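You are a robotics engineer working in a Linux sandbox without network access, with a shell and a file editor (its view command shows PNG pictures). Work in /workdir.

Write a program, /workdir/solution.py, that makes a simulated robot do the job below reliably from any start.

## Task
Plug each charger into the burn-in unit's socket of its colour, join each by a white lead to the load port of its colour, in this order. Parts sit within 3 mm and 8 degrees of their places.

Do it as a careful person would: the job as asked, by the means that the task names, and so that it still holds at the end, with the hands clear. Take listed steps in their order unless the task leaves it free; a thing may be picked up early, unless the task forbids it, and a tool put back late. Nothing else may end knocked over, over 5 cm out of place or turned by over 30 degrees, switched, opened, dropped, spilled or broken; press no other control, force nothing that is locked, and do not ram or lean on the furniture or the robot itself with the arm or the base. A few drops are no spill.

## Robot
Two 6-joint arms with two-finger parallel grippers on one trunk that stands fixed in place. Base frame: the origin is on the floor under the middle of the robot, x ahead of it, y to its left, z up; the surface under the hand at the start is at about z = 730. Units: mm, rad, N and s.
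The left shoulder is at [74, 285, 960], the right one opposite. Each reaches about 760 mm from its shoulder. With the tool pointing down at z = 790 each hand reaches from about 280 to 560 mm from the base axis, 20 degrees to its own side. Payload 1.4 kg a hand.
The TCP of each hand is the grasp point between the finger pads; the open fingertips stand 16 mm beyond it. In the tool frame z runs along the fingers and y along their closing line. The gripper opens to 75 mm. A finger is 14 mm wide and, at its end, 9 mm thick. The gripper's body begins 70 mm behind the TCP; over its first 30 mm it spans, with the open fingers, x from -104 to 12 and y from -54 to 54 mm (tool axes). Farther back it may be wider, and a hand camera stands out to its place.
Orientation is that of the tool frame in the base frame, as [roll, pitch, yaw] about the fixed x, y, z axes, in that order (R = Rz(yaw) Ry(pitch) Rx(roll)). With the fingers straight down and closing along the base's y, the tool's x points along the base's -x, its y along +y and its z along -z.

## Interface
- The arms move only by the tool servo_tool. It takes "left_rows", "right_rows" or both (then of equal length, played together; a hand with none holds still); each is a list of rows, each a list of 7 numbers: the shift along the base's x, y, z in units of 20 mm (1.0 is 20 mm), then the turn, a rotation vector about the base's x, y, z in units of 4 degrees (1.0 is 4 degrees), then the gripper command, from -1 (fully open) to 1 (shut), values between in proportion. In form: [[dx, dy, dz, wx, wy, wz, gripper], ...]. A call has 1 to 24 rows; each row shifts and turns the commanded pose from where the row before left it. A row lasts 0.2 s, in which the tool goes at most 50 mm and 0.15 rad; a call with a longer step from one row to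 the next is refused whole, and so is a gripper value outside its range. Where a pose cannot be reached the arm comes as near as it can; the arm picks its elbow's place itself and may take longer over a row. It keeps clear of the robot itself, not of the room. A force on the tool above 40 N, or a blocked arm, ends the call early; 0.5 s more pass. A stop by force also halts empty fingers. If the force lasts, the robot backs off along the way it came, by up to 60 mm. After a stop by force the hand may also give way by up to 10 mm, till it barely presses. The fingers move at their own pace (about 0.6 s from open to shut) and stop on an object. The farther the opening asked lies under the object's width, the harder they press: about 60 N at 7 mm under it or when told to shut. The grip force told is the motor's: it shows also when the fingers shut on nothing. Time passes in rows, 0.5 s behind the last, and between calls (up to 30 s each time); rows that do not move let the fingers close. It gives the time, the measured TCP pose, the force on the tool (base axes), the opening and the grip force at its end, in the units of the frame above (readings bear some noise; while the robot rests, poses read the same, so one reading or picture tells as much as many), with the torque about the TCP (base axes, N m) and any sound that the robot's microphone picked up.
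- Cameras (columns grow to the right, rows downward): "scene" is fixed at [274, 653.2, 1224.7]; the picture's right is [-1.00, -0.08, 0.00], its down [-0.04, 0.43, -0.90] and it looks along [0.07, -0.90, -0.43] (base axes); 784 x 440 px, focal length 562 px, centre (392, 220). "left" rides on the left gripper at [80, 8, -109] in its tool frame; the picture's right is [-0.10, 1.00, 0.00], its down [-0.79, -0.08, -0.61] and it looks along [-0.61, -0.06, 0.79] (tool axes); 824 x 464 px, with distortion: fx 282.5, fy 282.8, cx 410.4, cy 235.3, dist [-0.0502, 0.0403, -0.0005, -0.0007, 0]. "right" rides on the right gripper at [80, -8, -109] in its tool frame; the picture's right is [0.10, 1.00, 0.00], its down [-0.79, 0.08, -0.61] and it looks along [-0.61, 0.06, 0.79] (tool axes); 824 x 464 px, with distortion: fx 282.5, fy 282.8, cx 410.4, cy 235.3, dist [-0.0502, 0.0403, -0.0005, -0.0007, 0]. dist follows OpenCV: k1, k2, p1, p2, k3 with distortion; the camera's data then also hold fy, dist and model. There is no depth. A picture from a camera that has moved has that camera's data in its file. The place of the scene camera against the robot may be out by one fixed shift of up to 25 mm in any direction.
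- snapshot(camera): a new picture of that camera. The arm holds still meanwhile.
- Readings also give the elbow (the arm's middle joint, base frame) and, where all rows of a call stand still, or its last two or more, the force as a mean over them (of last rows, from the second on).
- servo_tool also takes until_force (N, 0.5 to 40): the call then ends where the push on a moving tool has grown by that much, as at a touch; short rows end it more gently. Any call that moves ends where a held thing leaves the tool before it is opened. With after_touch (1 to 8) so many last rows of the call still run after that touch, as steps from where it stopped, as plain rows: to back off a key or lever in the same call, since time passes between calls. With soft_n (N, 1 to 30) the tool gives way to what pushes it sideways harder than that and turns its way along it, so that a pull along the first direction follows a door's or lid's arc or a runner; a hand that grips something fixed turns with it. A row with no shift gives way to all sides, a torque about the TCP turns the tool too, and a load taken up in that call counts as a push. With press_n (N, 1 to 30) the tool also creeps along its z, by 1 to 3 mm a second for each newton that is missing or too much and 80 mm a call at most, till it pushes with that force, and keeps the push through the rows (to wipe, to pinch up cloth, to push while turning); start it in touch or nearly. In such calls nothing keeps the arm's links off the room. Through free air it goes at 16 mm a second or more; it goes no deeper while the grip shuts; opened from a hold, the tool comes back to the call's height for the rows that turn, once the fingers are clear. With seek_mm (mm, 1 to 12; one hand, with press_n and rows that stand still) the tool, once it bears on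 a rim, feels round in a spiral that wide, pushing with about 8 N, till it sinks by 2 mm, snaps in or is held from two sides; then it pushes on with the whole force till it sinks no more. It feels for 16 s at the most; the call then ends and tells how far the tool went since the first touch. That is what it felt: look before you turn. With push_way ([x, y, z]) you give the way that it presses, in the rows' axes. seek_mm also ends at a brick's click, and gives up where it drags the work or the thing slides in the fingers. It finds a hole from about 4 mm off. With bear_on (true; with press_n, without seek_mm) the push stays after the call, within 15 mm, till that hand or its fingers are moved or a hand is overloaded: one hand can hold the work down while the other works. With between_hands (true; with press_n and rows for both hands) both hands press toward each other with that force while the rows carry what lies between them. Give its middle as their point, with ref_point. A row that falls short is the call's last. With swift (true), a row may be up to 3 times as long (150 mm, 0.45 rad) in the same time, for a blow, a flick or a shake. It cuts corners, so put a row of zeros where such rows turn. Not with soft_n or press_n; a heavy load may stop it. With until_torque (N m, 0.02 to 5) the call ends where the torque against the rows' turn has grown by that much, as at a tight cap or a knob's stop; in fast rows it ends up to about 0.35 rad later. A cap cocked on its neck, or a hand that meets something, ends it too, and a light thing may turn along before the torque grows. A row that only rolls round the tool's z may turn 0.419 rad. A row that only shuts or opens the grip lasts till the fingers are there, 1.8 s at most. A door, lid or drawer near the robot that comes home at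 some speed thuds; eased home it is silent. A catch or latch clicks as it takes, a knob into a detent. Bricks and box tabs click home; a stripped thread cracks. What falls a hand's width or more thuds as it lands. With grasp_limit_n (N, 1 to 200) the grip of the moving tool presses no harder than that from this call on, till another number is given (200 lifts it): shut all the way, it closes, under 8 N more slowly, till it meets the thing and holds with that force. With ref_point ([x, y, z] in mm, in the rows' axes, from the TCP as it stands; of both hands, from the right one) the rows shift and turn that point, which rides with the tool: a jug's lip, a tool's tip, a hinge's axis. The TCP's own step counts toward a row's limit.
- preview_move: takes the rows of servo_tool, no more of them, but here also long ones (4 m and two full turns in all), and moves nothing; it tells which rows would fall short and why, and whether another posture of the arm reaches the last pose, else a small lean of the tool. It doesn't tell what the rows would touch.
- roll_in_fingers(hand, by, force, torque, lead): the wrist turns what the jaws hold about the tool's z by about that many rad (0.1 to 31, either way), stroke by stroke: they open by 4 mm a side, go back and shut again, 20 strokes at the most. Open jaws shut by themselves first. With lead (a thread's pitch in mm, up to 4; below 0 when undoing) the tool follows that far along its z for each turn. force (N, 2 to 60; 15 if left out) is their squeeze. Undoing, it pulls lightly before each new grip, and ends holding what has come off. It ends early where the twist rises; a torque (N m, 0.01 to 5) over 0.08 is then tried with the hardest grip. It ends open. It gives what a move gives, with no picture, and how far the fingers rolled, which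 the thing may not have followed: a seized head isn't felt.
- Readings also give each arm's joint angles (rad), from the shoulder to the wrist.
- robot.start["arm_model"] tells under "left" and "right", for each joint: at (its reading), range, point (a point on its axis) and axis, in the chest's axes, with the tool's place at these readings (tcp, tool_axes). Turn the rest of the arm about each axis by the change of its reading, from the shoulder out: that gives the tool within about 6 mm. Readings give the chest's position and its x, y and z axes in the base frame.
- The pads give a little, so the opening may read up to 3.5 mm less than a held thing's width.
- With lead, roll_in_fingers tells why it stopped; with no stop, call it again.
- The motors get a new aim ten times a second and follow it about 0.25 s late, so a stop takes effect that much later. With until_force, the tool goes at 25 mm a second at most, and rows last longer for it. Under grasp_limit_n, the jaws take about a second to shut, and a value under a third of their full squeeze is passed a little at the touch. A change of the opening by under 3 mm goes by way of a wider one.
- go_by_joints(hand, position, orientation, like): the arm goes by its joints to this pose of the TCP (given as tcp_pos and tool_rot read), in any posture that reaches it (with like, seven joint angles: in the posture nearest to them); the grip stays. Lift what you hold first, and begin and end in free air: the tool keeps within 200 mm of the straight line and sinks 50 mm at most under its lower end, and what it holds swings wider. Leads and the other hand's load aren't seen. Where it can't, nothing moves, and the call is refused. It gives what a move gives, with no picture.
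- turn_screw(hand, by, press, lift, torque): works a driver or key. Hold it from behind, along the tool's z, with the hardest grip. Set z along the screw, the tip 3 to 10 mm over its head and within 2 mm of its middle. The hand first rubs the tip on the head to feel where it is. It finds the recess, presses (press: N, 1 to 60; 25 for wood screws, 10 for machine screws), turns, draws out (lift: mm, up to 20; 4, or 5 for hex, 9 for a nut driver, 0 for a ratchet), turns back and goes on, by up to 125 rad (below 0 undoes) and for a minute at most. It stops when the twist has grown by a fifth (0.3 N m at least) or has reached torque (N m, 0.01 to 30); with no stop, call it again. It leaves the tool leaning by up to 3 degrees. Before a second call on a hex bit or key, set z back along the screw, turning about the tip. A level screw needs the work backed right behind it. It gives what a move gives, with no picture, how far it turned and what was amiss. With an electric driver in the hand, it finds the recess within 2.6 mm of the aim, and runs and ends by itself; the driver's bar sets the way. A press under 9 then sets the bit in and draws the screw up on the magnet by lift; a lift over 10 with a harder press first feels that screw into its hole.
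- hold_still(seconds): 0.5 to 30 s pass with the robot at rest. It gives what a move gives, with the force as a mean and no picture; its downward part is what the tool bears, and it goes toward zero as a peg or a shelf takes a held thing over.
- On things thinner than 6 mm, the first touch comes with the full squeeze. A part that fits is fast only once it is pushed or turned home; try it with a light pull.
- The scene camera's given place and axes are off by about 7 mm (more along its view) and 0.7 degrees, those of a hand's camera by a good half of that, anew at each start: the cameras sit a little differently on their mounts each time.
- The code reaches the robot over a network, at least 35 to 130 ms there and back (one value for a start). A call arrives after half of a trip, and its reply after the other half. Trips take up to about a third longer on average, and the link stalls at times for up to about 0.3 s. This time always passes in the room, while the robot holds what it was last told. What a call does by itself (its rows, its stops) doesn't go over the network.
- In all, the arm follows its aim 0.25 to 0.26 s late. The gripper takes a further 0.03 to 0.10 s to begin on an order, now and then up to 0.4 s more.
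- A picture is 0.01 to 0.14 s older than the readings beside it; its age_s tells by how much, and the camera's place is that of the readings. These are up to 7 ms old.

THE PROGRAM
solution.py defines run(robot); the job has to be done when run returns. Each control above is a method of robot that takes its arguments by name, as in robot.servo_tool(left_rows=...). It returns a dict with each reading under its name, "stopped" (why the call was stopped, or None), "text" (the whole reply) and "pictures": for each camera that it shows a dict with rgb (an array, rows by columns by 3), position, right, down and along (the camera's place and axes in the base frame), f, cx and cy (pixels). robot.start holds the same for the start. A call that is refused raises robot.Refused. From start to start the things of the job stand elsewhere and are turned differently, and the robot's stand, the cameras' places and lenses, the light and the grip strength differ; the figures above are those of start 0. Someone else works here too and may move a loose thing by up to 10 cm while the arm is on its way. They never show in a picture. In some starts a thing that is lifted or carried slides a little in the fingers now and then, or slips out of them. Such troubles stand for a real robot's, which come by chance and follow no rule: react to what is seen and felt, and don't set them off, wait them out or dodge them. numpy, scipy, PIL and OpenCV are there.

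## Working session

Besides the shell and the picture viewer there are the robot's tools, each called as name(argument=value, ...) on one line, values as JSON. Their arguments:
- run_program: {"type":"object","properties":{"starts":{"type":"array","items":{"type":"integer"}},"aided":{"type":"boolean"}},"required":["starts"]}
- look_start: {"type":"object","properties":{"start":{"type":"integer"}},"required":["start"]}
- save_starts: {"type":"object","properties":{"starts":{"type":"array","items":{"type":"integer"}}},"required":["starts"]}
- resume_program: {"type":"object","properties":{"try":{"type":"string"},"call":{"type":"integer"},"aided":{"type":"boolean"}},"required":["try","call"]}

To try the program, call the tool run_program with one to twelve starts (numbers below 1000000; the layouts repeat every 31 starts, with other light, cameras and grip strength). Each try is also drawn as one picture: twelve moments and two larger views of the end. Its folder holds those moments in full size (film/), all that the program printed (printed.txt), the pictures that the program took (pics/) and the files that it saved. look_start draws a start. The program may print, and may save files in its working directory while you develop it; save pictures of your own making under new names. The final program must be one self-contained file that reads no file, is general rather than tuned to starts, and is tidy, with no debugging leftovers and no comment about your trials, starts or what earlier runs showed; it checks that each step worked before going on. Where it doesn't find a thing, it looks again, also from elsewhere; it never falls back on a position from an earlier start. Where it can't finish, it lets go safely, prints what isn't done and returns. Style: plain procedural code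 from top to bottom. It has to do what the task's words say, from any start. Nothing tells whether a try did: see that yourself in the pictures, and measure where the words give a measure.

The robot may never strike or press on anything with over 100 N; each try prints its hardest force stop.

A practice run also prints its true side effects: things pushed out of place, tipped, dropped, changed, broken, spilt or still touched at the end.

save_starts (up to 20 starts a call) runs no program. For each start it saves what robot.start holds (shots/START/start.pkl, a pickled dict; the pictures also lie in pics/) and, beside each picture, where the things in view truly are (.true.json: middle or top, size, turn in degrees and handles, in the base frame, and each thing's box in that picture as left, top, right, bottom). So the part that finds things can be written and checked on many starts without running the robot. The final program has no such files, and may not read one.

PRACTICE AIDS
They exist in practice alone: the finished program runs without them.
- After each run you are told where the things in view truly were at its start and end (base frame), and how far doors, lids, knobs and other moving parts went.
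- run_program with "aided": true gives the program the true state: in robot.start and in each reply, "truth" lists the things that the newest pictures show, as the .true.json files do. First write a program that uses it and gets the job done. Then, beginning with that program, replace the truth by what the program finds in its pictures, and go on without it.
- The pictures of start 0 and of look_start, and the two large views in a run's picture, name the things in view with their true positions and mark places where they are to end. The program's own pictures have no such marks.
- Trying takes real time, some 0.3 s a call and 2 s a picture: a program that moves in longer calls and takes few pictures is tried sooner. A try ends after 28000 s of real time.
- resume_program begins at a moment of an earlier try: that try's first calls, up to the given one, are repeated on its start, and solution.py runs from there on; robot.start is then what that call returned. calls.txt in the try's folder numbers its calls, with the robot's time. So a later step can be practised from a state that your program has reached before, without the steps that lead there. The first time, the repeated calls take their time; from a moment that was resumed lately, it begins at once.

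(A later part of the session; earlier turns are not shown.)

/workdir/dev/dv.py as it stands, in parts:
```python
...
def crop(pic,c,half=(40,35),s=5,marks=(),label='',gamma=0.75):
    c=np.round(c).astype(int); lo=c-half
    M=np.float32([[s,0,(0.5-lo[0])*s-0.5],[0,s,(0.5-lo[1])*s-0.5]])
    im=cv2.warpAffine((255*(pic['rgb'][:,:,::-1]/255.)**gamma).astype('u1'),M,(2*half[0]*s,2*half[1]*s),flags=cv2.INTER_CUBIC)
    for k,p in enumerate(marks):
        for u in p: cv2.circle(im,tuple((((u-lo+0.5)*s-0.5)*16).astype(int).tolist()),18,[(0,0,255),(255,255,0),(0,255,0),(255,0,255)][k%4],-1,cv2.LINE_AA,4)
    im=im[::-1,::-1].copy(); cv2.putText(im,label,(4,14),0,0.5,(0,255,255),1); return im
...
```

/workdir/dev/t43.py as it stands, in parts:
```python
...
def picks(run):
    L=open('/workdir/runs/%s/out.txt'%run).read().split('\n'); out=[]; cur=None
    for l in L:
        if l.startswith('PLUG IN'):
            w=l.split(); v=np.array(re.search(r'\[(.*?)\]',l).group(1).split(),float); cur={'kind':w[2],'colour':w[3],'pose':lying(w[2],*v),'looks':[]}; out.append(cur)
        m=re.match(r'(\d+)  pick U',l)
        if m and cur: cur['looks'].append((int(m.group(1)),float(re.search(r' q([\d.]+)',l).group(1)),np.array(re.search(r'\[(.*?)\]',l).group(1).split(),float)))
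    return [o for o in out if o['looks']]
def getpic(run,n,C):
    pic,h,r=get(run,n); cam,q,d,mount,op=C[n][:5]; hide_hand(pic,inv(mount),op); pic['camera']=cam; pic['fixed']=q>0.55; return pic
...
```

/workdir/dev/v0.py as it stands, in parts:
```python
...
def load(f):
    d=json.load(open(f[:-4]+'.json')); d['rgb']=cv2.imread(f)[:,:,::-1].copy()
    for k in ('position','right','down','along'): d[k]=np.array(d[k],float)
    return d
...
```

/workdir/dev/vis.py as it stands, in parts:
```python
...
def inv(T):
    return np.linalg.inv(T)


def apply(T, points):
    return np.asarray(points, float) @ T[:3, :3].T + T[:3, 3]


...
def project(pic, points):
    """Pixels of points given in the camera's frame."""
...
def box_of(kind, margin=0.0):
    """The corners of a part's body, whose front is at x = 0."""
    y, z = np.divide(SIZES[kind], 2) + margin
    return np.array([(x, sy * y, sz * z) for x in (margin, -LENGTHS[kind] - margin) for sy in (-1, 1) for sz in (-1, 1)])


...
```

```bash
cd /workdir && python dev/ev.py 017_start4 017_start7 017_start10 017_start12 017_start15 017_start16 017_start18 017_start38 | sed -E 's/( S\.[0-9]+){3,}/ S*/' | cut -c1-230
```

```text
== 017_start4
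10   S right charger pink [ -40 -129 -21] [ -50. -275. 0.] [-30 0. 140. ] 0 :... G36.9 S.01
31 P charger purple [-65 79 0] to -104 right ov 0 at 0 :... G37.2 H.96(-0.4,-1.7,-0.7) -9 3 7 10 11 13 15s S.83 S.06
65 P charger blue [ -52 -198 12] to 104 right ov 0 at 0 :... G37.2 H.95(-2.1,-1.8,-0.2) -5 4 8 11 11 13 15s S.85 S.03
99 P charger pink [ -47 -274 0. ] to -208 right ov 0 at 0 :.... G37.1 H.99(0.3,-1.4,-0.5) -8 3 7 9 10 11 14s S.89
135   S right charger orange [-37 169 -7] [-74. 55. 0.] [-30 0. 140. ] 0 :.... G37.1 S.05
158 P charger yellow [-60 -16 -15] to 208 right ov 0 at 0 :... G37.2 H.99(-1.6,-1.9,-0.3) -10 4 9 11 12 15s S.86 S.03
190 P charger orange [-72 56 0] to 0 right ov 0 at 0 :... G37.2 H.97(-1.8,-2.,-0.2) -8 4 8 10 13 15s S.85
STATE s1 call 217 S.00
222 P wide [-190 -238 34] to -207 ov at 0 :
222   S right wide [-190 -238 34] [-120. -208. 0.] [-18 0. 160. ] 0 :.... G15.7 S.00
245 P wide [-118 -209 -5] to -207 right ov 0 at 1 :... G15.4 H.96(0.4,-2.1,-1.6) -6 3 7 10s S.89 S.32
273 P narrow [-153. -280 -63] to -256 right ov 0 at 0 :... G11.5 H.82(-1.5,-2.3,0.4) -6 1 2 6s S.85 S.09
301 P narrow [-179. -122 25. ] to -152 ov at 0 :
301   S right narrow [-179. -122 25. ] [-120. -152. 0.] [-18 0. 160. ] 0 :... G11.5 S.07
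322 P narrow [-120 -151 7] to -152 right ov 0 at 1 :... G11.5 H.94(-0.9,-2.2,-0.1) -7 2 4 7s S.88 S.00
350 P wide [-190 -82 57] to -104 right ov 0 at 0 :..x G26.4 STOP@359 S*
404 P wide [-170 -42 92] to -104 right ov 9 at 5 :
404   S right wide [-170 -42 92] [-120. -105. 0.] [-62 0. 160. ] 0 :... G0.8 S*
447 P wide [-166 -41 90] to -104 right ov 9 at 8 :xx..xx G15.6 H.77(-1.2,-9.2,3.5) S*
481 P wide [-115 -100 20] to -104 right ov 0 at 9 :... G15.6 H.85(-0.8,-1.7,-0.6) -6 3 7 10s S.91 S.00
509 P wide [-150 -12 24] to 0 right ov 0 at 0 :... G15.5 H.85(-0.5,-2.,0.) -6 2 6 8s S.89 S.10
537 P narrow [-120. -59 -36] to -48 right ov 0 at 0 :... G11.5 H.88(-1.8,-2.6,0.5) -5 2 4 6s S.86 S.01
565 P wide [-197 92 17] to 104 ov at 0 :
565   S right wide [-197 92 17] [-120. 105. 0.] [-13. 0. 180.] 0 :... G15.5 S.00
587 P wide [-120 105 -15] to 104 right ov 0 at 1 :.... G15.4 H.00(0.2,-1.9,0.) -9 3 9s S.93 S.03
615 P narrow [-168 35 -71] to 55 ov at 0 :
615   S right narrow [-168 35 -71] [-120. 56. 0.] [-18 0. 160. ] 0 :... G11.6 S.11
637 P narrow [-110 49 -15. ] to 55 right ov 0 at 1 :... G11.7 H.90(-1.1,-2.5,0.3) -6 2 4 6s S.77 S.00
665 P wide [-191 197 31] to 207 ov at 0 :
665   S right wide [-191 197 31] [-120. 208. 0.] [-18 0. 160. ] 0 :.... G15.9 S.00
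689 P wide [-114 206 -12] to 207 right ov 0 at 1 :... G15.6 H.00(-1.4,-2.8,0.4) -8 3 6 8s S.95 S.16
717 P narrow [-151 146 -64] to 159 ov at 0 :
717   S right narrow [-151 146 -64] [-120. 160. 0.] [-18 0. 160. ] 0 :.... G11.4 S.06
741 P narrow [-110 153 -25] to 159 right ov 0 at 1 :.... G11.5 H.94(-0.2,-2.5,0.8) -10 1 2 6s S*
END 778 1746.0
== 017_start7
10   S right charger pink [ -46 -119 1] [ -50. -258. 0.] [-25 0. 160. ] 0 :... G37.1 S.00
31 P charger purple [-41 101 15] to -104 right ov 0 at 0 :... G37.0 H.70(0.1,-1.9,-0.) -6 3 7 10 11 12 14 16s S.86 S.05
67 P charger blue [ -66 -190 -8. ] to 104 right ov 0 at 0 :... G37.0 H.03(0.1,-1.8,-0.1) STOP@79 S.04
83 P charger pink [ -47 -256 -0. ] to -208 right ov 0 at 0 :.... G37.0 H.99(0.7,-1.1,-0.4) -7 3 8 10 11 14 15s S.86 S.06
119 P charger blue [-105 73 1] to 104 right ov 0 at 1 :.... G37.2 H.88(-0.5,-1.3,-0.3) -7 3 8 10 12 13 15s S.86
155   S right charger orange [-41 193. 6] [-74. 78. 0.] [-25 0. 160. ] 0 :.... G37.1 S.03
178 P charger yellow [-57 13 -2] to 208 right ov 0 at 0 :... G37.1 H.77(-1.7,-1.6,-0.1) -8 4 9 10 11 14s S.86 S.03
210 P charger orange [-72 79 0] to 0 right ov 0 at 0 :.... G37.1 H.98(0.4,-0.9,-0.7) -7 2 8 10 10 12 14s S.88
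STATE s1 call 241 S.00
246 P wide [-119 -276 -3] to -208 right ov 0 at 0 :.... G15.7 H.00(-0.4,-1.9,-0.3) -7 2 4 7s S.93 S.15
276 P narrow [-117 -318 -46] to -256 right ov 0 at 0 :... G11.6 H.85(-0.3,-2.7,-0.1) -4 3 4 4 8s S.75 S.00
306 P wide [-145 -109. -9] to -105 right ov 0 at 0 :... G15.7 H.83(0.6,-2.1,-0.1) -6 4 8 10s S.88 S.08
334 P narrow [-137 -176 -51] to -152 right ov 0 at 0 :... G11.6 H.78(1.,-1.7,-0.1) -6 3 5 7s S.80 S.00
362 P wide [-170 -6 -24. ] to 0 ov at 0 :
362   S right wide [-170 -6 -24. ] [-120. 0. 0.] [-18 0. 160. ] 0 :... G15.7 S.00
383 P wide [-123 -2 -21] to 0 right ov 0 at 1 :... G15.8 H.85(-1.3,-2.,0.1) -5 2 4 7 9s S.94 S.11
413 P narrow [-183 -63. -82] to -48 ov at 0 :
413   S right narrow [-183 -63. -82] [-120. -48. 0.] [-18 0. 160. ] 0 :... G11.6 S.07
435 P narrow [-116 -54 -22] to -48 right ov 0 at 1 :... G11.4 H.84(0.3,-1.9,-0.1) -4 2 4 6 7s S.77 S.00
465 P wide [-164 104 4] to 104 ov at 0 :
465   S right wide [-164 104 4] [-120. 105. 0.] [-18 0. 160. ] 0 :.... G15.6 S.00
488 P wide [-121 105 -11] to 104 right ov 0 at 1 :.... G15.4 H.92(2.2,-2.4,-0.1) -6 3 6 9s S.94 S.10
518 P narrow [-148 41 -59] to 55 right ov 0 at 0 :.... G11.5 H.86(1.3,-2.3,-0.3) -3 3 8s S.70 S.00
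546 P wide [-178 223 28] to 207 ov at 0 :
546   S right wide [-178 223 28] [-116. 208. 0.] [-18 0. 160. ] 0 :.... G15.6 S.00
570 P wide [-111 208 -7] to 207 right ov 0 at 1 :........ S*
598 P wide [-111 207 -9] to 207 right ov 5 at 2 :
598   S right wide [-111 207 -9] [-108. 207. 0.] [-18 0. 160. ] 0 :.... G15.6 S*
628 P wide [-108 206 -11] to 207 right ov 5 at 3 :......... G15.7 H.00(-0.,-1.8,0.3) -7 1 7s S.93 S.13
666 P narrow [-115 154 -35] to 159 right ov 0 at 0 :.... G11.5 H.66(0.7,-2.5,0.7) -3 0 1 5s S*
END 703 1556.9
== 017_start10
9 P charger yellow [-62 -26 -24. ] to 208 right ov 0 at 0 :... G37.1 H.90(-1.9,-1.6,-0.8) -8 3 6 8 9 9 10 12 14s S.83 S.05
49 P charger orange [-41 149 -5] to 0 right ov 0 at 0 :... G37.2 H.96(-1.6,-1.4,-0.3) -5 -1 0 0 0 0 H.77(-1.2,-4.4,3.5) -8 3 0 0 3 6 9 10 10 11 11 12 13 15s S.85 S.01
113 P charger purple [-56 64 24] to -104 right ov 0 at 0 :... G37.0 H.85(-2.3,-1.3,-0.8) -7 3 8 11 11 12 14 16s S.73 S.04
149 P charger blue [ -33 -234 -5] to 104 right ov 1 at 0 :... G37.1 H.78(-1.1,-1.5,-0.4) -5 4 9 11 13 15s S.81 S.20
181 P charger pink [ -45. -170. 6] to -208 right ov 0 at 0 :..... G37.3 H.97(0.2,-0.6,-1.1) STOP@197 -18 25 S*
212 P charger pink [-106 -210 1] to -208 right ov 0 at 1 :.... G37.3 H.96(-0.6,-0.8,-0.7) -7 2 8 10 10 11 14s S.82
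STATE s1 call 243 S.00
248 P wide [-211 -200 -7] to -207 ov at 0 :
248   S right wide [-211 -200 -7] [-120. -208. 0.] [-18 0. 160. ] 0 :... G15.5 S.00
269 P wide [-119 -211 -28. ] to -207 right ov 0 at 1 :... G15.8 H.00(0.2,-1.4,-1.5) -6 2 5 8s S.65 S.32
297 P narrow [-214 -261 -102] to -256 right ov 0 at 0 :uuu G11.5 H.84(-1.4,-1.9,1.) -6 0 2 5 7s S.81 S.00
327 P wide [-124 -113 -13] to -103 right ov 0 at 0 :... G15.8 H.96(-0.1,-1.5,-2.6) -6 3 5 9s S.85 S.07
355 P narrow [-128 -167 -50] to -152 right ov 0 at 0 :... G11.7 H.83(-1.4,-2.6,-0.9) -6 3 4 6 6 6 6 6 6 S.71 8s S.75 S.00
408 P wide [-175 32 -5] to 0 right ov 0 at 0 :..... G15.5 H.83(3.5,-2.6,-1.1) -7 4 8 11s S.83 S.11
440 P narrow [-164 -53 -73] to -48 right ov 0 at 0 :...... G11.4 H.70(0.3,-4.4,-4.2) -8 7 6 6 6 6 6 S*
484 P narrow [-18 -43 5. ] to -48 right ov 0 at 1 :..x.x G11.4 H.74(2.2,-2.,-0.6) -6 2 4 7s S.83 S.15
516 P narrow [-157 135 -30] to 55 right ov 0 at 0 :... G11.5 H.69(-0.1,-4.4,0.3) -7 9 9 9 9 9 9 S*
554 P narrow [-5 59. 11] to 55 right ov 1 at 1 :... G11.5 H.90(-2.4,-2.5,0.2) -8 3 4 6 6 6 6 S.66 8s S.63 S.00
603 P wide [-123 171. 72] to 104 right ov 0 at 0 :..... G15.5 H.68(0.8,-1.2,-0.1) -8 0 0 4s S.83 S.12
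635 P narrow [-83 221 -25] to 159 right ov 9 at 0 :
635   S right narrow [-83 221 -25] [-120. 160. 0.] [-18 0. 160. ] 0 :........... S.09
665 P narrow [-83 221 -25] to 159 right ov 10 at 1 :
665   S left narrow [-83 221 -25] [-120. 160. 0.] [-18 0. 160. ] 0 :.... G11.6 S*
697 P wide [-65 258 8] to 208 right ov 0 at 0 :.... G15.7 H.96(0.1,-1.8,-0.) -12 -5 4 10s S*
MISSING blue narrow S*
743 P narrow [-107. 155 -28] to 159 right ov 0 at 2 :.... G11.4 H.87(-0.5,-3.1,0.9) -10 3 7s S*
STATE s1 call 777 S.66 S.66 5 6 5 6 6 6 S*
END 820 1928.4
== 017_start12
10 P charger blue [ -47 -235 -30] to 104 right ov 0 at 0 :... G37.1 H.89(-2.1,-2.1,-0.2) -10 6 10 12 14 16s S.88 S.20
42 P charger pink [ -39 -132 -9] to -208 right ov 0 at 0 :... G37.1 H.89(-0.1,-1.9,-0.2) -8 3 7 10 11 12 14s S.87 S.13
76 P charger purple [-73 30 3] to -104 right ov 0 at 0 :... G37.2 H.69(-0.9,-2.1,0.1) -10 0 2 5 9 11 12 15s S.89
112   S left charger orange [-69 178 -12] [-74. 49. 0.] [-25 0. 160. ] 0 :... G37.1 S.25
137 P charger yellow [-37 -45 -10] to 208 ov at 0 :
137   S right charger yellow [-37 -45 -10] [-67. 201. 0.] [-30 0. 140. ] 0 :... G37.4 S.13
160 P charger orange [-68 48 0] to 0 right ov 0 at 0 :... G37.2 H.90(-0.2,-1.8,-0.1) -9 3 8 10 11 15s S.88 S.22
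192 P charger yellow [-63. 202 0] to 208 left ov 0 at 1 :... G37.1 H.96(-0.5,-5.2,-0.3) -7 2 4 9 10 11 14s S.90
STATE s1 call 222 S.00
228 P wide [-148 -214 -20] to -209 right ov 0 at 0 :... G15.6 H.96(0.2,-2.7,0.3) -7 3 4 9s S.97 S.25
256 P narrow [-156 -272 -65] to -256 right ov 0 at 0 :... G11.7 H.48(-0.6,-2.5,0.6) -8 2 7s S.79 S.00
282 P wide [-147 -84 -14] to -103 right ov 0 at 0 :... G15.4 H.94(0.2,-2.1,-0.1) -9 3 7 9s S.95 S.08
310 P narrow [-125 -162 -43] to -152 right ov 0 at 0 :... G11.4 H.76(0.3,-2.5,0.) -7 2 5 7s S.83 S.00
338 P wide [-149 1 -15] to 0 right ov 0 at 0 :... G15.6 H.72(-1.1,-2.1,-0.1) -9 3 6 9s S.99 S.09
366 P narrow [-128. -76. -48] to -48 right ov 0 at 0 :... G11.3 H.39(-0.3,-2.4,0.3) S.07
388 P narrow [-113 -53 -16] to -48 right ov 0 at 1 :... G11.5 H.83(-0.7,-2.1,0.3) -7 2 4 7s S.85 S.02
416 P wide [-180 95. -9. ] to 104 right ov 0 at 0 :... G15.7 H.96(-1.4,-2.3,0.2) -10 4 8s S.99 S.09
442 P narrow [-179 38 -79. ] to 55 ov at 0 :
442   S left narrow [-179 38 -79. ] [-120. 56. 0.] [-18 0. 160. ] 0 :........... S.06
475 P narrow [-179 38 -79] to 55 ov at 1 :
475   S right narrow [-179 38 -79] [-120. 56. 0.] [-13. 0. 180.] 0 :... G11.7 S*
504 P narrow [-115 44 -26] to 55 right ov 0 at 2 :.... G11.6 H.81(-0.7,-2.4,-1.2) -8 1 4 6s S.66 S.01
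534 P wide [-178 234 10] to 207 left ov 0 at 0 :........... S.13
564 P narrow [-168 196 9] to 159 left ov 0 at 0 :........ G11.6 H.89(-1.7,-5.,-0.5) -7 0 2 2 3 3 H.68(-1.8,-5.1,-0.5) -9 -1 1 1 1 3 3 3 3 H.95(-1.8,-5.,-0.7) -7 -1 0 1 2 3 3 H.66(-1.9,-5.,-0.7) -8 -1 -1 -1 0 0 H.63(-1.9,-5.,-0.7) 
692 P wide [-170 253 46] to 207 left ov 0 at 1 :........... S*
728 P wide [-172 255. 45] to 207 left ov 5 at 2 :
728   S right wide [-172 255. 45] [-120. 208. 0.] [-18 0. 160. ] 0 :... G15.7 S*
757 P narrow [-120 162 -2. ] to 159 left ov 0 at 1 :..... G11.5 H.93(-0.2,-5.,-0.5) -7 0 1 5s S*
797 P wide [-105 229 57] to 207 left ov 0 at 3 :........... S*
833 P wide [-106 230 61. ] to 207 left ov 5 at 4 :........... S*
869 P wide [-106 231 62] to 207 left ov 10 at 5 :
869   S right wide [-106 231 62] [-147. 227. 0.] [-18 0. 160. ] 0 :..... G15.7 S*
902 P wide [-141 232 30] to 207 left ov 0 at 6 :...... G15.7 H.69(3.3,-3.,-2.) -3 3 4 8 13s S*
END 947 2040.8
== 017_start15
9 P charger yellow [-67 -23 -15] to 208 left ov 0 at 0 :.... G37.1 H.90(-0.6,1.9,0.) -4 2 8 9 13s S.90 S.04
43 P charger orange [-59 144 -7] to 0 right ov 0 at 0 :... G37.3 H.96(-0.8,-2.2,0.6) -6 4 10 13 15s S.92
73   S right charger purple [-53 61 2] [-74. -55. 0.] [-25 0. 160. ] 0 :... G37.1 S.06
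94 P charger blue [ -48 -190 16. ] to 104 right ov 0 at 0 :... G37.4 H.93(-0.2,-2.6,0.6) -6 4 9 11 12 14 16s S.87 S.19
128 P charger pink [ -60. -126 -13] to -208 right ov 0 at 0 :... G37.1 H.98(-1.5,-1.9,0.1) -6 3 9 10 12 16s S.88 S.12
160 P charger purple [-75 -54 0] to -104 right ov 0 at 0 :... G36.9 H.92(0.7,-1.9,-0.2) -8 3 6 10 11 12 13 15s S.88
STATE s1 call 191 S.00
196 P wide [-132 -192. 3] to -208 right ov 0 at 0 :... G15.7 H.00(0.9,-2.1,-0.5) -7 4 6 10s S.96 S.28
224 P narrow [-105 -256 -27] to -256 right ov 0 at 0 :... G11.6 H.88(-0.6,-1.8,0.4) -8 2 3 5 8s S.84 S.00
254 P wide [-165 -105 -16] to -104 right ov 0 at 0 :... G15.6 H.00(0.4,-2.4,-0.2) -8 2 3 7 9s S.93 S.10
284 P narrow [-164 -176 -70. ] to -152 right ov 0 at 0 :... G11.5 H.94(0.8,-2.6,0.8) -7 2 4 7s S.84 S.00
312 P wide [-145 4 -15. ] to 0 right ov 0 at 0 :... G15.6 H.90(-1.5,-1.8,0.7) -8 4 10s S.89 S.14
338 P narrow [-138 -61 -56. ] to -48 right ov 0 at 0 :... G11.7 H.96(-1.2,-2.,0.6) -3 2 6s S.82 S.01
364 P wide [-133 122 8] to 104 right ov 0 at 0 :... G15.9 H.96(0.2,-2.4,0.) -11 2 4 9s S.92 S.11
392 P narrow [-102 61 -25] to 55 right ov 0 at 0 :... G11.5 H.86(-0.1,-2.8,0.3) -9 3 6 8s S.84 S.12
420 P narrow [-64 196. -17] to 159 left ov 0 at 0 :... G11.5 H.69(0.8,0.7,-1.5) -6 0 1 3 6s S.79 S.02
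452 P wide [-46 236 23] to 208 left ov 15 at 0 :
452   S right wide [-46 236 23] [-154. 228. 0.] [-43 0. 140. ] 0 :... G3.9 S.00
475 P wide [-150. 235 22] to 208 left ov 0 at 1 :..... G15.5 H.81(2.7,1.4,0.1) -4 1 0 0 2 4 8s S*
END 522 1054.2
== 017_start16
10   S right charger pink [-44 -89 23] [ -50. -286. 0.] [-30 0. 140. ] 0 :... G37.0 S.14
31 P charger purple [-37 67 10] to -104 right ov 0 at 0 :... G37.2 H.88(-0.8,-2.8,-0.4) -6 1 1 1 1 1 1 H.76(-3.9,-0.5,-2.) -8 -2 -2 -2 -2 -2 H.84(-2.1,-5.9,4.4) -7 3 6 9 11 11 14s S.88 S.07
99 P charger blue [ -37 -214 2] to 104 right ov 0 at 0 :... G37.4 H.96(-2.1,-2.1,-0.) -5 5 10 11 15s S.85 S.19
129 P charger pink [ -44 -286 0] to -208 right ov 0 at 0 :... G37.2 STOP@138 S.16
143 P charger pink [ -41 -286 0] to -208 right ov 5 at 1 :
143   S right charger pink [ -41 -286 0] [ -50. -208. 0.] [-25 0. 160. ] 2 :... G37.1 S*
175 P charger pink [ -49 -210 -0] to -208 right ov 0 at 2 :... G37.3 H.96(1.,-1.5,-0.3) -5 3 9 11 12 15s S.89
207   S left charger orange [-45 180 12] [-75. 64. 0.] [-25 0. 160. ] 0 :.... G37.2 S.03
233 P charger yellow [-65 3 12] to 208 ov at 0 :
233   S right charger yellow [-65 3 12] [-74. 146. 0.] [-25 0. 160. ] 0 :... G37.1 S.01
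256 P charger orange [-71 66 0] to 0 right ov 0 at 0 :... G37.1 H.93(-0.2,-2.1,0.2) -9 4 9 11 11 14 16s S.87 S.05
290 P charger yellow [-71 148. 1] to 208 left ov 0 at 1 :... G37.3 H.95(-1.1,-1.5,-0.) -9 3 9 10 15s S.91
STATE s1 call 316 S.00
322 P wide [-168 -198 15] to -208 right ov 0 at 0 :... G15.6 H.93(-1.1,-2.7,0.3) -6 4 8 10s S.95 S.25
350 P narrow [-137 -268. -52] to -256 right ov 0 at 0 :... G11.4 H.92(-0.3,-2.2,-1.5) -7 2 6s S.84 S.00
376 P wide [-123. -93. -7] to -103 right ov 0 at 0 :... G15.7 H.81(-1.1,-2.3,-0.1) -7 3 4 9s S.92 S.14
404 P narrow [-110 -154 -34] to -152 right ov 0 at 0 :... G11.5 H.97(-0.4,-1.6,-2.5) -9 2 6s S.81 S.00
430 P wide [-146 -7 11] to 0 right ov 0 at 0 :... G15.6 H.98(-0.2,-1.9,-0.1) -9 2 2 7s S.91 S.07
458 P narrow [-124 -60 -44] to -48 right ov 0 at 0 :... G11.8 H.85(-1.3,-2.5,0.8) -7 0 1 3 5s S.84 S.05
488 P wide [-200 111 12] to 105 right ov 0 at 0 :... G15.5 H.00(-0.9,-2.6,0.2) -11 1 0 0 1 1 H.88(-0.8,-2.7,0.5) -8 3 3 3 10s S.98 S.12
534 P narrow [-179 37 -80] to 55 ov at 0 :
534   S left narrow [-179 37 -80] [-120. 56. 0.] [-18 0. 160. ] 0 :... G11.6 S.10
559 P narrow [-116. 52 -24] to 55 right ov 0 at 1 :.... G11.7 H.76(0.9,-2.4,-0.1) -6 2 4 7s S.79 S.00
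589 P wide [-122 190 -23] to 208 left ov 0 at 0 :... G15.7 H.00(1.2,-2.,-0.4) -6 2 5 7s S.97 S.13
619 P narrow [-135 144 -51] to 159 left ov 2 at 0 :........... S.11
649 P narrow [-135. 144. -51] to 159 left ov 7 at 1 :
649   S right narrow [-135. 144. -51] [-147. 137. 0.] [-18 0. 160. ] 0 :... G11.6 S*
678 P narrow [-142 130 -32] to 159 left ov 0 at 2 :... G11.5 H.79(-1.5,-1.8,0.2) -7 2 4 7s S*
END 715 1446.8
== 017_start18
10 P charger yellow [-43 -3 10] to 208 ov at 0 :
10   S right charger yellow [-43 -3 10] [-105. -56. 0.] [-25 0. 160. ] 0 :... G37.0 S.26
34 P charger orange [-40. 151 1] to 0 right ov 0 at 0 :... G37.0 H.98(-0.1,-1.7,-0.1) -8 1 1 1 1 H.81(-3.,0.2,-1.5) -11 -2 -2 -2 -2 -2 -2 H.78(-4.5,2.1,-3.4) S.26
88 P charger yellow [-104 -56 0] to 208 ov at 1 :
88   S right charger yellow [-104 -56 0] [-115. -48. 0.] [-25 0. 160. ] 0 :... G37.0 S.25
118 P charger orange [-47 4 0] to 0 right ov 0 at 1 :... G37.1 H.95(-1.,-1.5,-0.3) -12 4 10 12 13 16s S*
156 P charger yellow [-114 -47 -0. ] to 208 left ov 0 at 2 :..... G37.1 H.94(0.1,-1.2,-0.8) -8 3 9 11 11 10 14s S.91
196   S right charger purple [-71 90 4] [-50. -80. 0.] [-25 0. 160. ] 0 :... G36.7 S.08
217 P charger blue [ -60. -216 -0] to 104 right ov 0 at 0 :... G37.1 H.92(-0.,-1.3,-0.2) -11 0 3 8 11 11 12 16s S.85 S.18
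253 P charger pink [ -65 -139 20] to -208 right ov 0 at 0 :... G37.0 H.96(0.7,-0.9,0.) -7 3 8 10 12 15s S.90 S.15
285 P charger purple [-50 -80 -0] to -104 right ov 0 at 0 :... G37.3 H.95(-1.9,-1.4,-0.1) -8 0 1 6 10 11 13 16s S.82
STATE s1 call 316 S.00
321 P wide [-219 -189 -11] to -207 ov at 0 :
321   S right wide [-219 -189 -11] [-120. -207. 0.] [-18 0. 160. ] 0 :... G15.7 S.00
342 P wide [-124 -213 -30] to -207 right ov 0 at 1 :... G15.5 H.94(0.4,-2.,3.) -10 3 8s S.94 S.30
368 P narrow [-221 -254 -107] to -256 ov at 0 :
368   S right narrow [-221 -254 -107] [-120. -256. 0.] [-18 0. 160. ] 0 :uuu G11.9 S.31
390 P narrow [-117. -260 -25] to -256 right ov 0 at 1 :... G11.4 H.69(-1.,-2.,-0.3) -10 3 6 7s S.79 S.00
418 P wide [-187 -92 0] to -104 right ov 0 at 0 :... G15.7 H.84(0.4,-1.9,0.1) -9 3 7 9s S.86 S.16
446 P narrow [-174 -164. -80] to -152 right ov 0 at 0 :... G11.8 H.92(-0.4,-2.3,0.3) -8 3 7s S.73 S.16
472 P narrow [-137 -10 -12] to -48 right ov 0 at 0 :... G11.7 H.72(-0.8,-1.8,-0.1) -11 2 5s S.79 S.00
498 P wide [-117 38 64] to 0 right ov 0 at 0 :... G15.5 H.92(-0.2,-2.2,0.2) -10 3 6 9s S.94 S.02
526 P wide [-174 146 4] to 104 right ov 0 at 0 :... G15.3 H.73(-0.5,-1.4,0.2) -12 3 8 9s S*
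568 P narrow [-160 97 65] to 55 right ov 0 at 2 :x S*
582 P narrow [-161 97. 65] to 55 right ov 5 at 3 :x.x G8.9 H.47(-0.1,2.4,-6.1) S*
610 P narrow [-114 62 10] to 55 right ov 0 at 4 :... G14.4 H.36(-1.1,1.7,-0.3) S*
638 P narrow [-121 57 -0] to 55 right ov 0 at 5 :..x G14.5 H.14(-1.8,-0.1,0.4) S*
666 P narrow [-119 58 0] to 55 right ov 0 at 6 :..x G11.7 H.95(-1.6,-1.8,-0.9) -10 3 4 6 6 6 6 6 6 S.91 9s S.81 S.00
719 P wide [-140 208 36] to 207 left ov 0 at 0 :..... G15.5 H.00(1.1,-1.9,-0.4) -6 1 3 8s S.92 S.18
753 P narrow [-93 166 -17] to 159 left ov 0 at 0 :... G11.5 H.98(-0.4,-2.5,0.4) -9 2 3 7s S*
END 790 1664.0
== 017_start38
10   S right charger pink [ -47. -119 1] [ -50. -258. 0.] [-25 0. 160. ] 0 :... G37.4 S.00
31 P charger purple [-41 102 16] to -104 right ov 0 at 0 :... G37.1 H.76(1.,-2.1,0.) -6 2 5 7 10 11 11 12 13 15 16s S.88 S.06
73 P charger blue [ -66 -190 -7] to 104 right ov 0 at 0 :... G37.0 H.98(-0.9,-2.1,-0.1) -8 4 9 11 12 15s S.89 S.03
105 P charger pink [ -48 -257 -0] to -208 right ov 0 at 0 :.... G37.2 H.95(-0.7,-2.1,0.3) -8 4 9 11 13 16s S.92
139   S right charger yellow [-57 13 -1] [-74. 128. 0.] [-25 0. 160. ] 0 :... G37.4 S.02
160 P charger orange [-41 192 6] to 0 right ov 0 at 0 :... G37.3 H.95(0.9,-2.1,-0.4) -8 4 10 12 15s S.90 S.03
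190 P charger yellow [-74 127. 0] to 208 right ov 0 at 0 :... G37.3 H.97(-0.1,-1.9,-0.2) -9 3 7 10 10 11 15s S.91
STATE s1 call 219 S.00
224 P wide [-119 -276. -4. ] to -208 right ov 0 at 0 :.... G15.6 H.98(0.5,-2.1,-0.1) -7 2 4 7s S.91 S.17
254 P narrow [-117 -318 -45] to -256 right ov 0 at 0 :... G11.7 H.86(-0.5,-2.9,0.3) -6 2 2 6s S.86 S.00
282 P wide [-145 -109. -9] to -105 ov at 0 :
282   S right wide [-145 -109. -9] [-122. -78. 0.] [-18 0. 160. ] 0 :... G15.5 S.00
303 P wide [-121 -76 -0] to -105 right ov 0 at 1 :... G15.6 H.98(0.7,-2.5,-0.5) -4 2 5 9s S.88 S.04
331 P narrow [-135 -175 -51] to -152 right ov 0 at 0 :... G11.6 H.87(0.3,-2.,0.3) -6 3 6 8s S.84 S.00
359 P wide [-171 -6 -23] to 0 ov at 0 :
359   S right wide [-171 -6 -23] [-120. -1. 0.] [-18 0. 160. ] 0 :... G15.6 S.00
380 P wide [-123 -3 -22] to 0 right ov 0 at 1 :... G15.7 H.00(-0.8,-3.,-0.1) -6 1 4 7 9s S.91 S.11
410 P narrow [-183. -64 -81] to -48 ov at 0 :
410   S right narrow [-183. -64 -81] [-120. -48. 0.] [-18 0. 160. ] 0 :... G11.8 S.05
432 P narrow [-115 -53 -23] to -48 right ov 0 at 1 :... G11.5 H.91(1.4,-2.4,-0.4) -4 2 2 4 7s S.73 S.00
462 P wide [-164 102 4] to 104 ov at 0 :
462   S right wide [-164 102 4] [-120. 105. 0.] [-18 0. 160. ] 0 :.... G15.6 S.00
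485 P wide [-120 105 -12. ] to 104 right ov 0 at 1 :... G15.5 H.98(-0.6,-3.4,0.2) -6 2 5 8s S.89 S.03
513 P narrow [-147 41 -60] to 55 right ov 0 at 0 :.... G11.7 H.86(-0.1,-2.6,-0.1) -4 2 7s S.84 S.00
541 P wide [-179 222 29] to 208 ov at 0 :
541   S right wide [-179 222 29] [-117. 208. 0.] [-18 0. 160. ] 0 :.... G15.1 S.00
565 P wide [-113 206 -7] to 208 right ov 0 at 1 :.... G15.6 H.86(3.4,-3.3,-0.6) -7 2 4 6 9s S.95 S.18
597 P narrow [-114 156 -38] to 159 right ov 1 at 0 :.... G11.7 H.91(1.,-2.5,-0.) -5 1 2 6s S*
END 634 1315.8
```

```bash
cd /workdir && python dev/ev.py 017_start17:380:1300 017_start19:220:700 | sed -E 's/( S\.[0-9]+){3,}/ S*/' | cut -c1-200; cat > dev/t44.py <<'EOF'
exec(open('/workdir/dev/t43.py').read().split("if __name__=='__main__':\n  for")[0])
ims=[]
for run,ns in [('017_start17',(429,445,478)),('017_start19',(259,287,303,331,359,387,415,443,471,558,584,598)),('017_start14',(649,685)),('017_start13',(383,))]:
    C=pickle.load(open('/workdir/dev/cam_%s.pkl'%run,'rb'))
    for th in picks(run):
        n=th['looks'][0][0]
        if n in ns:
            pic=getpic(run,n,C); expected=inv(pic['camera'])@th['pose']
            ims.append(crop(pic,project(pic,apply(expected,(-15,0,0))),(42,46),3,[project(pic,apply(expected,box_of(th['kind'])))],label='%s:%d'%(run[9:],n),gamma=0.9))
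while len(ims)%6: ims.append(ims[0]*0)
cv2.imwrite('/workdir/dev/m.png',np.vstack([np.hstack(ims[k:k+6]) for k in range(0,len(ims),6)]))
EOF
python dev/t44.py
```

```text
== 017_start17:380:1300
389 P narrow [-173 54 -41] to 55 right ov 0 at 0 :... G11.6 H.76(-2.2,-0.5,0.9) -10 -7 S*
426 P narrow [-104 109 81] to 55 right ov 3 at 2 :x S*
440 P narrow [-102 110 80] to 55 right ov 8 at 3 :
440   S right narrow [-102 110 80] [-114. 110. 0.] [-18 0. 160. ] 0 :xxx G0.1 S.36
MISSING blue wide S*
473 P narrow [-90 56 0] to 55 right ov 9 at 4 :
473   S right narrow [-90 56 0] [-96. 40. 0.] [-75 -16 159] 0 :... G3.5 S*
501 P narrow [-102 65 24] to 55 right ov 0 at 5 :........... S*
535 P narrow [-101 64. 21. ] to 55 right ov 15 at 6 :
535   S right narrow [-101 64. 21. ] [-95. 40. -0.] [-81 -2 140. ] 2 :...... G1.6 S*
574 P wide [-202 176 76] to 104 right ov 0 at 1 :....... G15.8 H.61(-1.1,-1.2,-0.3) -27 -25 S* 6 6 7 7 7 S.97 S.74 S.78 S.77 S.78 S.94 S.94 S.78 S.94 S.08
651 P narrow [-95 40 -13] to 55 right ov 0 at 7 :..... G11.4 H.74(1.8,-1.9,-0.7) -7 2 5 8s S.89 S.00
683 P wide [-108 134 52] to 208 right ov 9 at 0 :
683   S right wide [-108 134 52] [-120. 208. 0.] [-58 0. 140. ] 0 :... G0.0 S.00
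702 P wide [-107 135 55] to 208 right ov 9 at 1 :
702   S right wide [-107 135 55] [-120. 208. -0.] [-74 -8 159] 0 :... G1.2 S.09
MISSING blue narrow S*
744 P wide [-117 204 -2. ] to 208 left ov 0 at 2 :... G15.8 H.85(1.3,0.3,-0.1) -6 3 5 6 9s S.96 S.14
776 P narrow [-57 85 -13] to 159 right ov 21 at 0 :
776   S right narrow [-57 85 -13] [-116. 174. 0.] [-78 29 137] 7 :... G0.0 S.13
793 P narrow [-58 85. -13] to 159 right ov 21 at 1 :
793   S right narrow [-58 85. -13] [-120. 164. 0.] [ -70 -177 28] 1 :uuu G5.4 S.72 S.08
MISSING blue wide S*
833 P narrow [-127 150 -17] to 159 right ov 2 at 2 :..x... G11.7 H.86(0.8,-4.2,5.2) -10 2 4 8s S*
STATE s1 call 873 S.06
877 P narrow [-134 165 148] to 55 ov at 0 :
877   S right narrow [-134 165 148] [-120. 56. 0.] [-13. 0. 180.] 0 :u S.13
889 P narrow [-110 150 -30] to 55 right ov 0 at 1 :.xxxx G8.6 H.59(0.6,0.4,-6.6) S.21
MISSING yellow narrow S.06
MISSING yellow wide S*
931 P wide [-116 133 -144. ] to 104 ov at 0 :
931   S left wide [-116 133 -144. ] [-119. 155. 0.] [-13. 0. 180.] 0 :... G15.7 STOP@949 STOP@951 STOP@952 S*
965 P wide [-113. 151 61] to 104 right ov 0 at 1 :... G15.5 H.68(-0.,-2.,0.4) -7 4 9s S*
1071 P narrow [-61 190 69] to 159 right ov 0 at 0 :..x. G15.6 H.46(-2.,-7.4,5.3) S.00
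1095 P wide [-131 166 34] to 208 left ov 0 at 0 :... G15.7 H.78(-0.5,0.7,4.3) -6 3 3 7 9s S.97 S.25
1127 P narrow [-164 107 -122] to 159 left ov 0 at 1 :.x S*
1148 P narrow [-165 105 -120] to 159 left ov 5 at 2 :
1148   S left narrow [-165 105 -120] [-135. 179. 0.] [-18 0. 160. ] 0 :.uu G11.2 S*
1182 P narrow [-157 215 102] to 159 right ov 9 at 3 :
1182   S right narrow [-157 215 102] [-135. 133. 0.] [-76. -36 156] 0 :... G0.4
Traceback (most recent call last):
END 1203 2775.9
== 017_start19:220:700
227 P narrow [-130 -332 -54] to -256 right ov 0 at 0 :.... G11.4 H.53(0.6,0.7,-0.7) -12 -9 S.30
256 P narrow [-107 -266 -9] to -256 right ov 0 at 1 :... G11.4 H.01(0.1,0.,-0.4) S*
284 P narrow [-110 -265 0] to -256 right ov 0 at 2 :.x S*
300 P narrow [-108 -265 0] to -256 right ov 5 at 3 :.xx G14.2 H.21(-0.2,0.1,0.3) S*
328 P narrow [-111 -259 1] to -256 right ov 5 at 4 :... G8.6 H.37(0.4,0.9,0.1) S*
356 P narrow [-111 -261 -0] to -256 right ov 5 at 5 :... G8.5 H.49(1.4,-5.3,4.8) S*
384 P narrow [-113 -261. -2. ] to -256 right ov 5 at 6 :..x G8.5 H.40(-0.6,0.8,0.2) S*
412 P narrow [-116 -258 -0] to -256 right ov 5 at 7 :.xx G8.7 H.49(-0.8,1.4,-6.4) S*
440 P narrow [-121 -259. -1] to -256 right ov 5 at 8 :... G8.5 H.39(-0.3,0.5,0.) S*
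468 P narrow [-118 -258 0] to -256 right ov 5 at 9 :...... G8.6 H.54(2.3,2.3,-10.5) S.00
496 P wide [-164 -115. -17] to -103 right ov 0 at 0 :... G15.8 H.91(-1.3,-1.6,-0.3) -8 2 6s S.92 S.10
522 P narrow [-168 -169 -76] to -152 right ov 0 at 0 :..x.x G11.5 H.82(0.7,0.1,-0.1) -10 -7 S.12
553 P narrow [-113 -263 -4] to -152 right ov 5 at 1 :
553   S right narrow [-113 -263 -4] [-140. -160. 0.] [-18 0. 160. ] 0 :... G8.5 S*
581 P narrow [-143 -164 10. ] to -152 right ov 0 at 2 :x S*
595 P narrow [-142 -165 9] to -152 right ov 5 at 3 :..x G8.7 H.52(-0.7,-1.7,7.1) S*
623 P narrow [-134 -171 43] to -152 right ov 0 at 4 :.xxxx G2.9 S*
648 P narrow [-127 -161 50] to -152 right ov 0 at 5 :... G11.5 H.76(0.8,-1.5,2.7) -9 1 5s S.46 S.00
674 P wide [-139 -3 -16] to 0 right ov 0 at 0 :... G15.6 H.79(-1.6,-1.9,0.1) -10 3 9s S.94 S.05
700 P narrow [-139 -62 -56] to -48 right ov 0 at 0 :
```

View /workdir/dev/m.png

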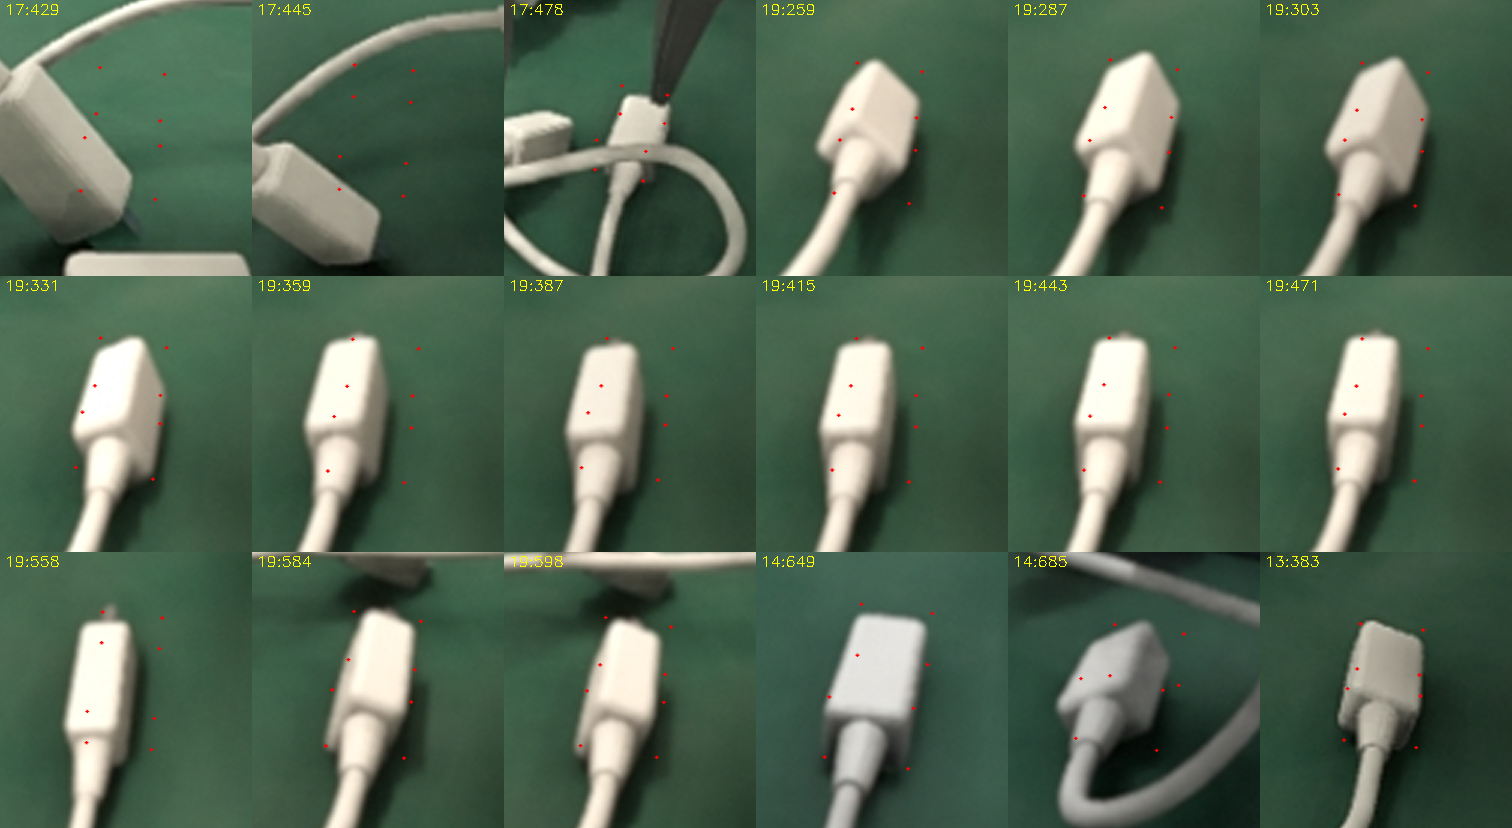

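```bash
cd /workdir && export OMP_NUM_THREADS=1 OPENBLAS_NUM_THREADS=1; grep -n "table #" runs/017_start18/out.txt | sed -n 12,20p | cut -c1-250; grep -n -B2 "PLUG IN" runs/017_start4/out.txt | grep -E "table|PLUG|costs" | sed -n 13,36p | cut -c1-250; cat dev/tv.py; cat dev/exp.py | head -50
```

```text
195:  table #12 wi(-140,208,35)86 na(-114,176,35)73 wi(-174,146,4)90 na(-170,103,6)85 wi(-128,31,-15)100 na(-137,-10,-12)89 wi(-187,-91,0)100 na(-187,-134,0)81 na(-221,-254,-107)97
208:  table #13 wi(-140,208,35)94 na(-114,175,33)76 wi(-175,146,4)90 na(-170,104,6)98 wi(-128,32,-14)100 na(-137,-10,-12)93 wi(-188,-91,0)91 na(-187,-133,0)97 na(-116,-260,-25)89
226:  table #14 wi(-139,209,36)98 na(-114,175,34)76 wi(-174,147,4)88 na(-170,104,6)88 wi(-127,31,-15)98 na(-137,-10,-12)83 wi(-187,-92,0)92 na(-186,-134,0)98
242:  table #15 wi(-139,209,35)92 na(-114,177,38)66 wi(-174,146,4)88 na(-170,104,6)93 wi(-127,32,-14)93 na(-137,-10,-12)85 na(-174,-163,-80)93
258:  table #16 wi(-140,208,36)92 na(-114,176,37)69 wi(-174,146,4)88 na(-171,104,6)89 wi(-128,32,-14)98 na(-137,-10,-12)91
274:  table #17 wi(-139,209,35)92 na(-114,176,37)72 wi(-174,146,4)88 na(-170,104,6)98 wi(-117,38,64)88
291:  table #18 wi(-140,208,35)86 na(-114,177,38)74 wi(-174,146,4)89 na(-170,104,6)91
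308:  table #19 wi(-139,208,35)86 na(-114,175,36)65
312:  table #20 wi(-139,208,35)90 na(-113,175,34)80
134-  table #9 wi(-191,197,31)87 na(-169,161,31)93 wi(-198,92,18)93 na(-185,52,17)96 wi(-150,-13,24)98 na(-132,-51,25)92 wi(-194,-83,24)73 na(-179,-122,24)94 wi(-118,-209,-5)94 na(-157,-269,-23)96
136:PLUG IN wide None [-118.4 -209.5   -5.2] to -207 right overlap 0 attempt 1
152-  costs [[2.4, 13.5, 20.0, 20.0, 20.0], [20.0, 20.0, 20.0, 20.0, 20.0], [20.0, 20.0, 2.9, 20.0, 20.0], [20.0, 20.0, 20.0, 20.0, 14.0], [20.0, 20.0, 20.0, 20.0, 16.3]]
154:PLUG IN narrow None [-153.  -280.9  -63.6] to -256 right overlap 0 attempt 0
168-  table #11 wi(-191,198,31)89 na(-169,161,31)94 wi(-197,92,18)91 na(-185,53,17)97 wi(-150,-12,24)96 na(-132,-50,24)93 wi(-194,-82,24)70 na(-179,-122,24)91
170:PLUG IN narrow None [-179.  -122.5   25. ] to -152 None overlap None attempt 0
180-  table #12 wi(-191,198,30)88 na(-169,161,31)95 wi(-197,92,17)92 na(-185,53,17)93 wi(-150,-12,24)94 na(-132,-50,25)93 wi(-194,-81,24)70 na(-120,-151,7)96
182:PLUG IN narrow None [-120.6 -151.2    7.5] to -152 right overlap 0 attempt 1
197-  costs [[1.9, 20.0, 20.0, 20.0], [20.0, 3.3, 20.0, 20.0], [20.0, 20.0, 20.0, 20.0], [20.0, 20.0, 13.9, 14.6]]
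199:PLUG IN wide None [-190.5  -82.7   57.2] to -104 right overlap 0 attempt 0
253-  costs [[1.7, 19.2, 20.0, 20.0], [19.8, 3.7, 20.0, 20.0], [20.0, 20.0, 20.0, 20.0], [20.0, 20.0, 13.6, 20.0]]
255:PLUG IN wide None [-170.8  -42.1   92.7] to -104 right overlap 9 attempt 5
294-  costs [[1.4, 17.9, 20.0, 20.0], [20.0, 3.8, 20.0, 20.0], [20.0, 20.0, 20.0, 20.0], [20.0, 20.0, 16.3, 16.0]]
296:PLUG IN wide None [-166.7  -41.9   90.2] to -104 right overlap 9 attempt 8
319-  costs [[2.3, 20.0, 20.0, 20.0], [20.0, 3.1, 20.0, 20.0], [20.0, 20.0, 20.0, 20.0], [20.0, 20.0, 11.6, 20.0]]
321:PLUG IN wide None [-115.4 -100.8   20.9] to -104 right overlap 0 attempt 9
335-  table #23 wi(-190,199,30)89 na(-169,162,31)91 wi(-197,93,17)91 na(-184,54,17)91 wi(-150,-12,24)89 na(-131,-49,25)93
337:PLUG IN wide None [-150.4  -12.7   24.4] to 0 right overlap 0 attempt 0
352-  costs [[2.8, 15.2, 20.0], [20.0, 19.7, 16.2], [20.0, 20.0, 10.3]]
354:PLUG IN narrow None [-120.   -59.2  -36.8] to -48 right overlap 0 attempt 0
368-  table #25 wi(-190,200,30)86 na(-168,162,30)93 wi(-197,92,17)90 na(-184,54,17)92
370:PLUG IN wide None [-197.4   92.5   17.9] to 104 None overlap None attempt 0
380-  table #26 wi(-190,198,30)91 na(-169,161,31)95 wi(-120,105,-15)76 na(-175,49,-33)85
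382:PLUG IN wide None [-120.6  105.9  -15.5] to 104 right overlap 0 attempt 1
import sys
exec(open('/workdir/dev/dv.py').read())
run=sys.argv[1]; ims=[]
for n in map(int,sys.argv[2].split(',')):
    T=table_of(run,n)
    acc=np.zeros(MAP_X.shape+(3,)); w=np.zeros(MAP_X.shape)
    for p in T['pics']:
        seen=top_view(p,p['clear'],4)>0.5
        d=np.linalg.norm(MAP_POINTS-p['camera'][:2,3],axis=2)
        ww=seen*np.exp(-d/12.)
        acc+=np.dstack([top_view(p,p['rgb'][...,k],4) for k in (2,1,0)])*ww[...,None]; w+=ww
    im=(255*(np.clip(acc/np.maximum(w,1e-30)[...,None],0,255)/255)**0.7).astype('u1')
    im=cv2.resize(im,None,fx=2,fy=2)
    for t in T['lying']+T['plugged']:
        c=apply(t['pose'],box_of(t['kind']))[:,:2]
        cv2.polylines(im,[cv2.convexHull(np.int32((c-MAP_CORNER)[:,::-1]*2))],True,(0,0,255) if t['kind']=='wide' else (255,255,0),1)
    im=im[::-1,::-1][:660,280:1560].copy(); im=cv2.resize(im,None,fx=0.6,fy=0.6,interpolation=cv2.INTER_AREA); cv2.putText(im,'#%d'%n,(5,20),0,0.7,(0,255,255),2); ims.append(im)
while len(ims)%2: ims.append(0*ims[0])
cv2.imwrite('/workdir/dev/m.png',np.vstack([np.hstack(ims[i:i+2]) for i in range(0,len(ims),2)]))

def keep(pic): return {k:v for k,v in pic.items() if k!='layers'}
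def work(rb):
    arms={h:new_arm(rb,h) for h in ('left','right')}
    L,R=arms['left'],arms['right']
    go_base(L,tool_pose((300,330,970),0))
    out=[keep(get_bearings(R))]
    R['grip']=1
    for x,y,z,t in [(310,y,830,0) for y in (-380,-260,-140,-20,100)]+[(320,y,900,15) for y in (0,-170,-340)]:
        go_base(R,tool_pose((x,y,z),t),rest=2); pic=look(R); P_(y,t,pic['note'],note(rb)); out.append(keep(pic))
    go_base(R,tool_pose((300,-330,970),0))
    out.append(keep(get_bearings(L))); pic=look(L); P_('left',pic['note'],six(L['mount']),six(R['mount']),note(rb))
    L['grip']=1
    go_base(L,tool_pose((310,170,830),0),rest=2); pic=look(L); P_(pic['note'],note(rb)); out.append(keep(pic))
    P_('origin',in_base(R,in_unit(R))[:3,3]-R['heading'].T@in_unit(R)[:3,3],L['read'][:3,3]-L['heading'].T@in_unit(L)[:3,3])
    pickle.dump(out,open('views.pkl','wb'))
```

```bash
cd /workdir && export OMP_NUM_THREADS=1 OPENBLAS_NUM_THREADS=1; python dev/tv.py 017_start18 18,19; cp dev/m.png dev/a.png; python dev/tv.py 017_start4 13,14; python -c "
import cv2,numpy as np
cv2.imwrite('dev/m.png',np.vstack([cv2.imread('dev/a.png'),cv2.imread('dev/m.png')]))"; sed -n 199,210p runs/017_start4/out.txt | cut -c1-200
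```

```text
PLUG IN wide None [-190.5  -82.7   57.2] to -104 right overlap 0 attempt 0
353  pick U0.93 4.3 q0.79 [-190.8  -83.     4.1   57.3] off [-1.5  2.  65.1  0.8 -0.   0.8] F [0.3 0.3 1.2] wi[322, -307, 735] y57.0 t90
355  pick U0.84 3.1 q0.80 [-189.7  -83.9    4.6   57.9] off [ 1.9 -2.2 14.2 -0.4 -0.4 -0.1] F [ 0.  -0.6  0.3] wi[322, -307, 735] y57.0 t90
356    STOP right stopped in row 13 (right hand): the force on the tool changed by as much as was asked; the commanded pose now lies on the row's line, as far along as the tool got [-1.6 -1.4  5. ]
357  pick U0.86 1.0 q0.28 [-188.1  -84.6    5.6   60.4] off [ 0.9  1.9  2.   2.5 -0.6 -2.6] F [-1.6 -1.4  5. ] wi[323, -306, 736] y94.0 t90
  straddled [-1.1 -0.3 -2.9  0.4]
  gripped 26.4
359    STOP right stopped in row 6 (right hand): the held thing left the tool; the commanded pose is now the measured one [0.  0.1 0.4]
364 t=741 SURVEY ['U0.99 2.8', 'U0.96 3.4']
  table #14 wi(-191,198,31)81 na(-169,162,31)93 wi(-197,92,17)92 na(-185,53,17)92 wi(-149,-13,24)86 na(-131,-50,24)79
  costs [[17.3, 20.0, 20.0], [3.7, 20.0, 20.0], [20.0, 20.0, 20.0], [20.0, 13.9, 17.1]]
  seated? wide U0.99 2.8 q0.00 [ 0. -0. -0. -0.  0.  0.]
```

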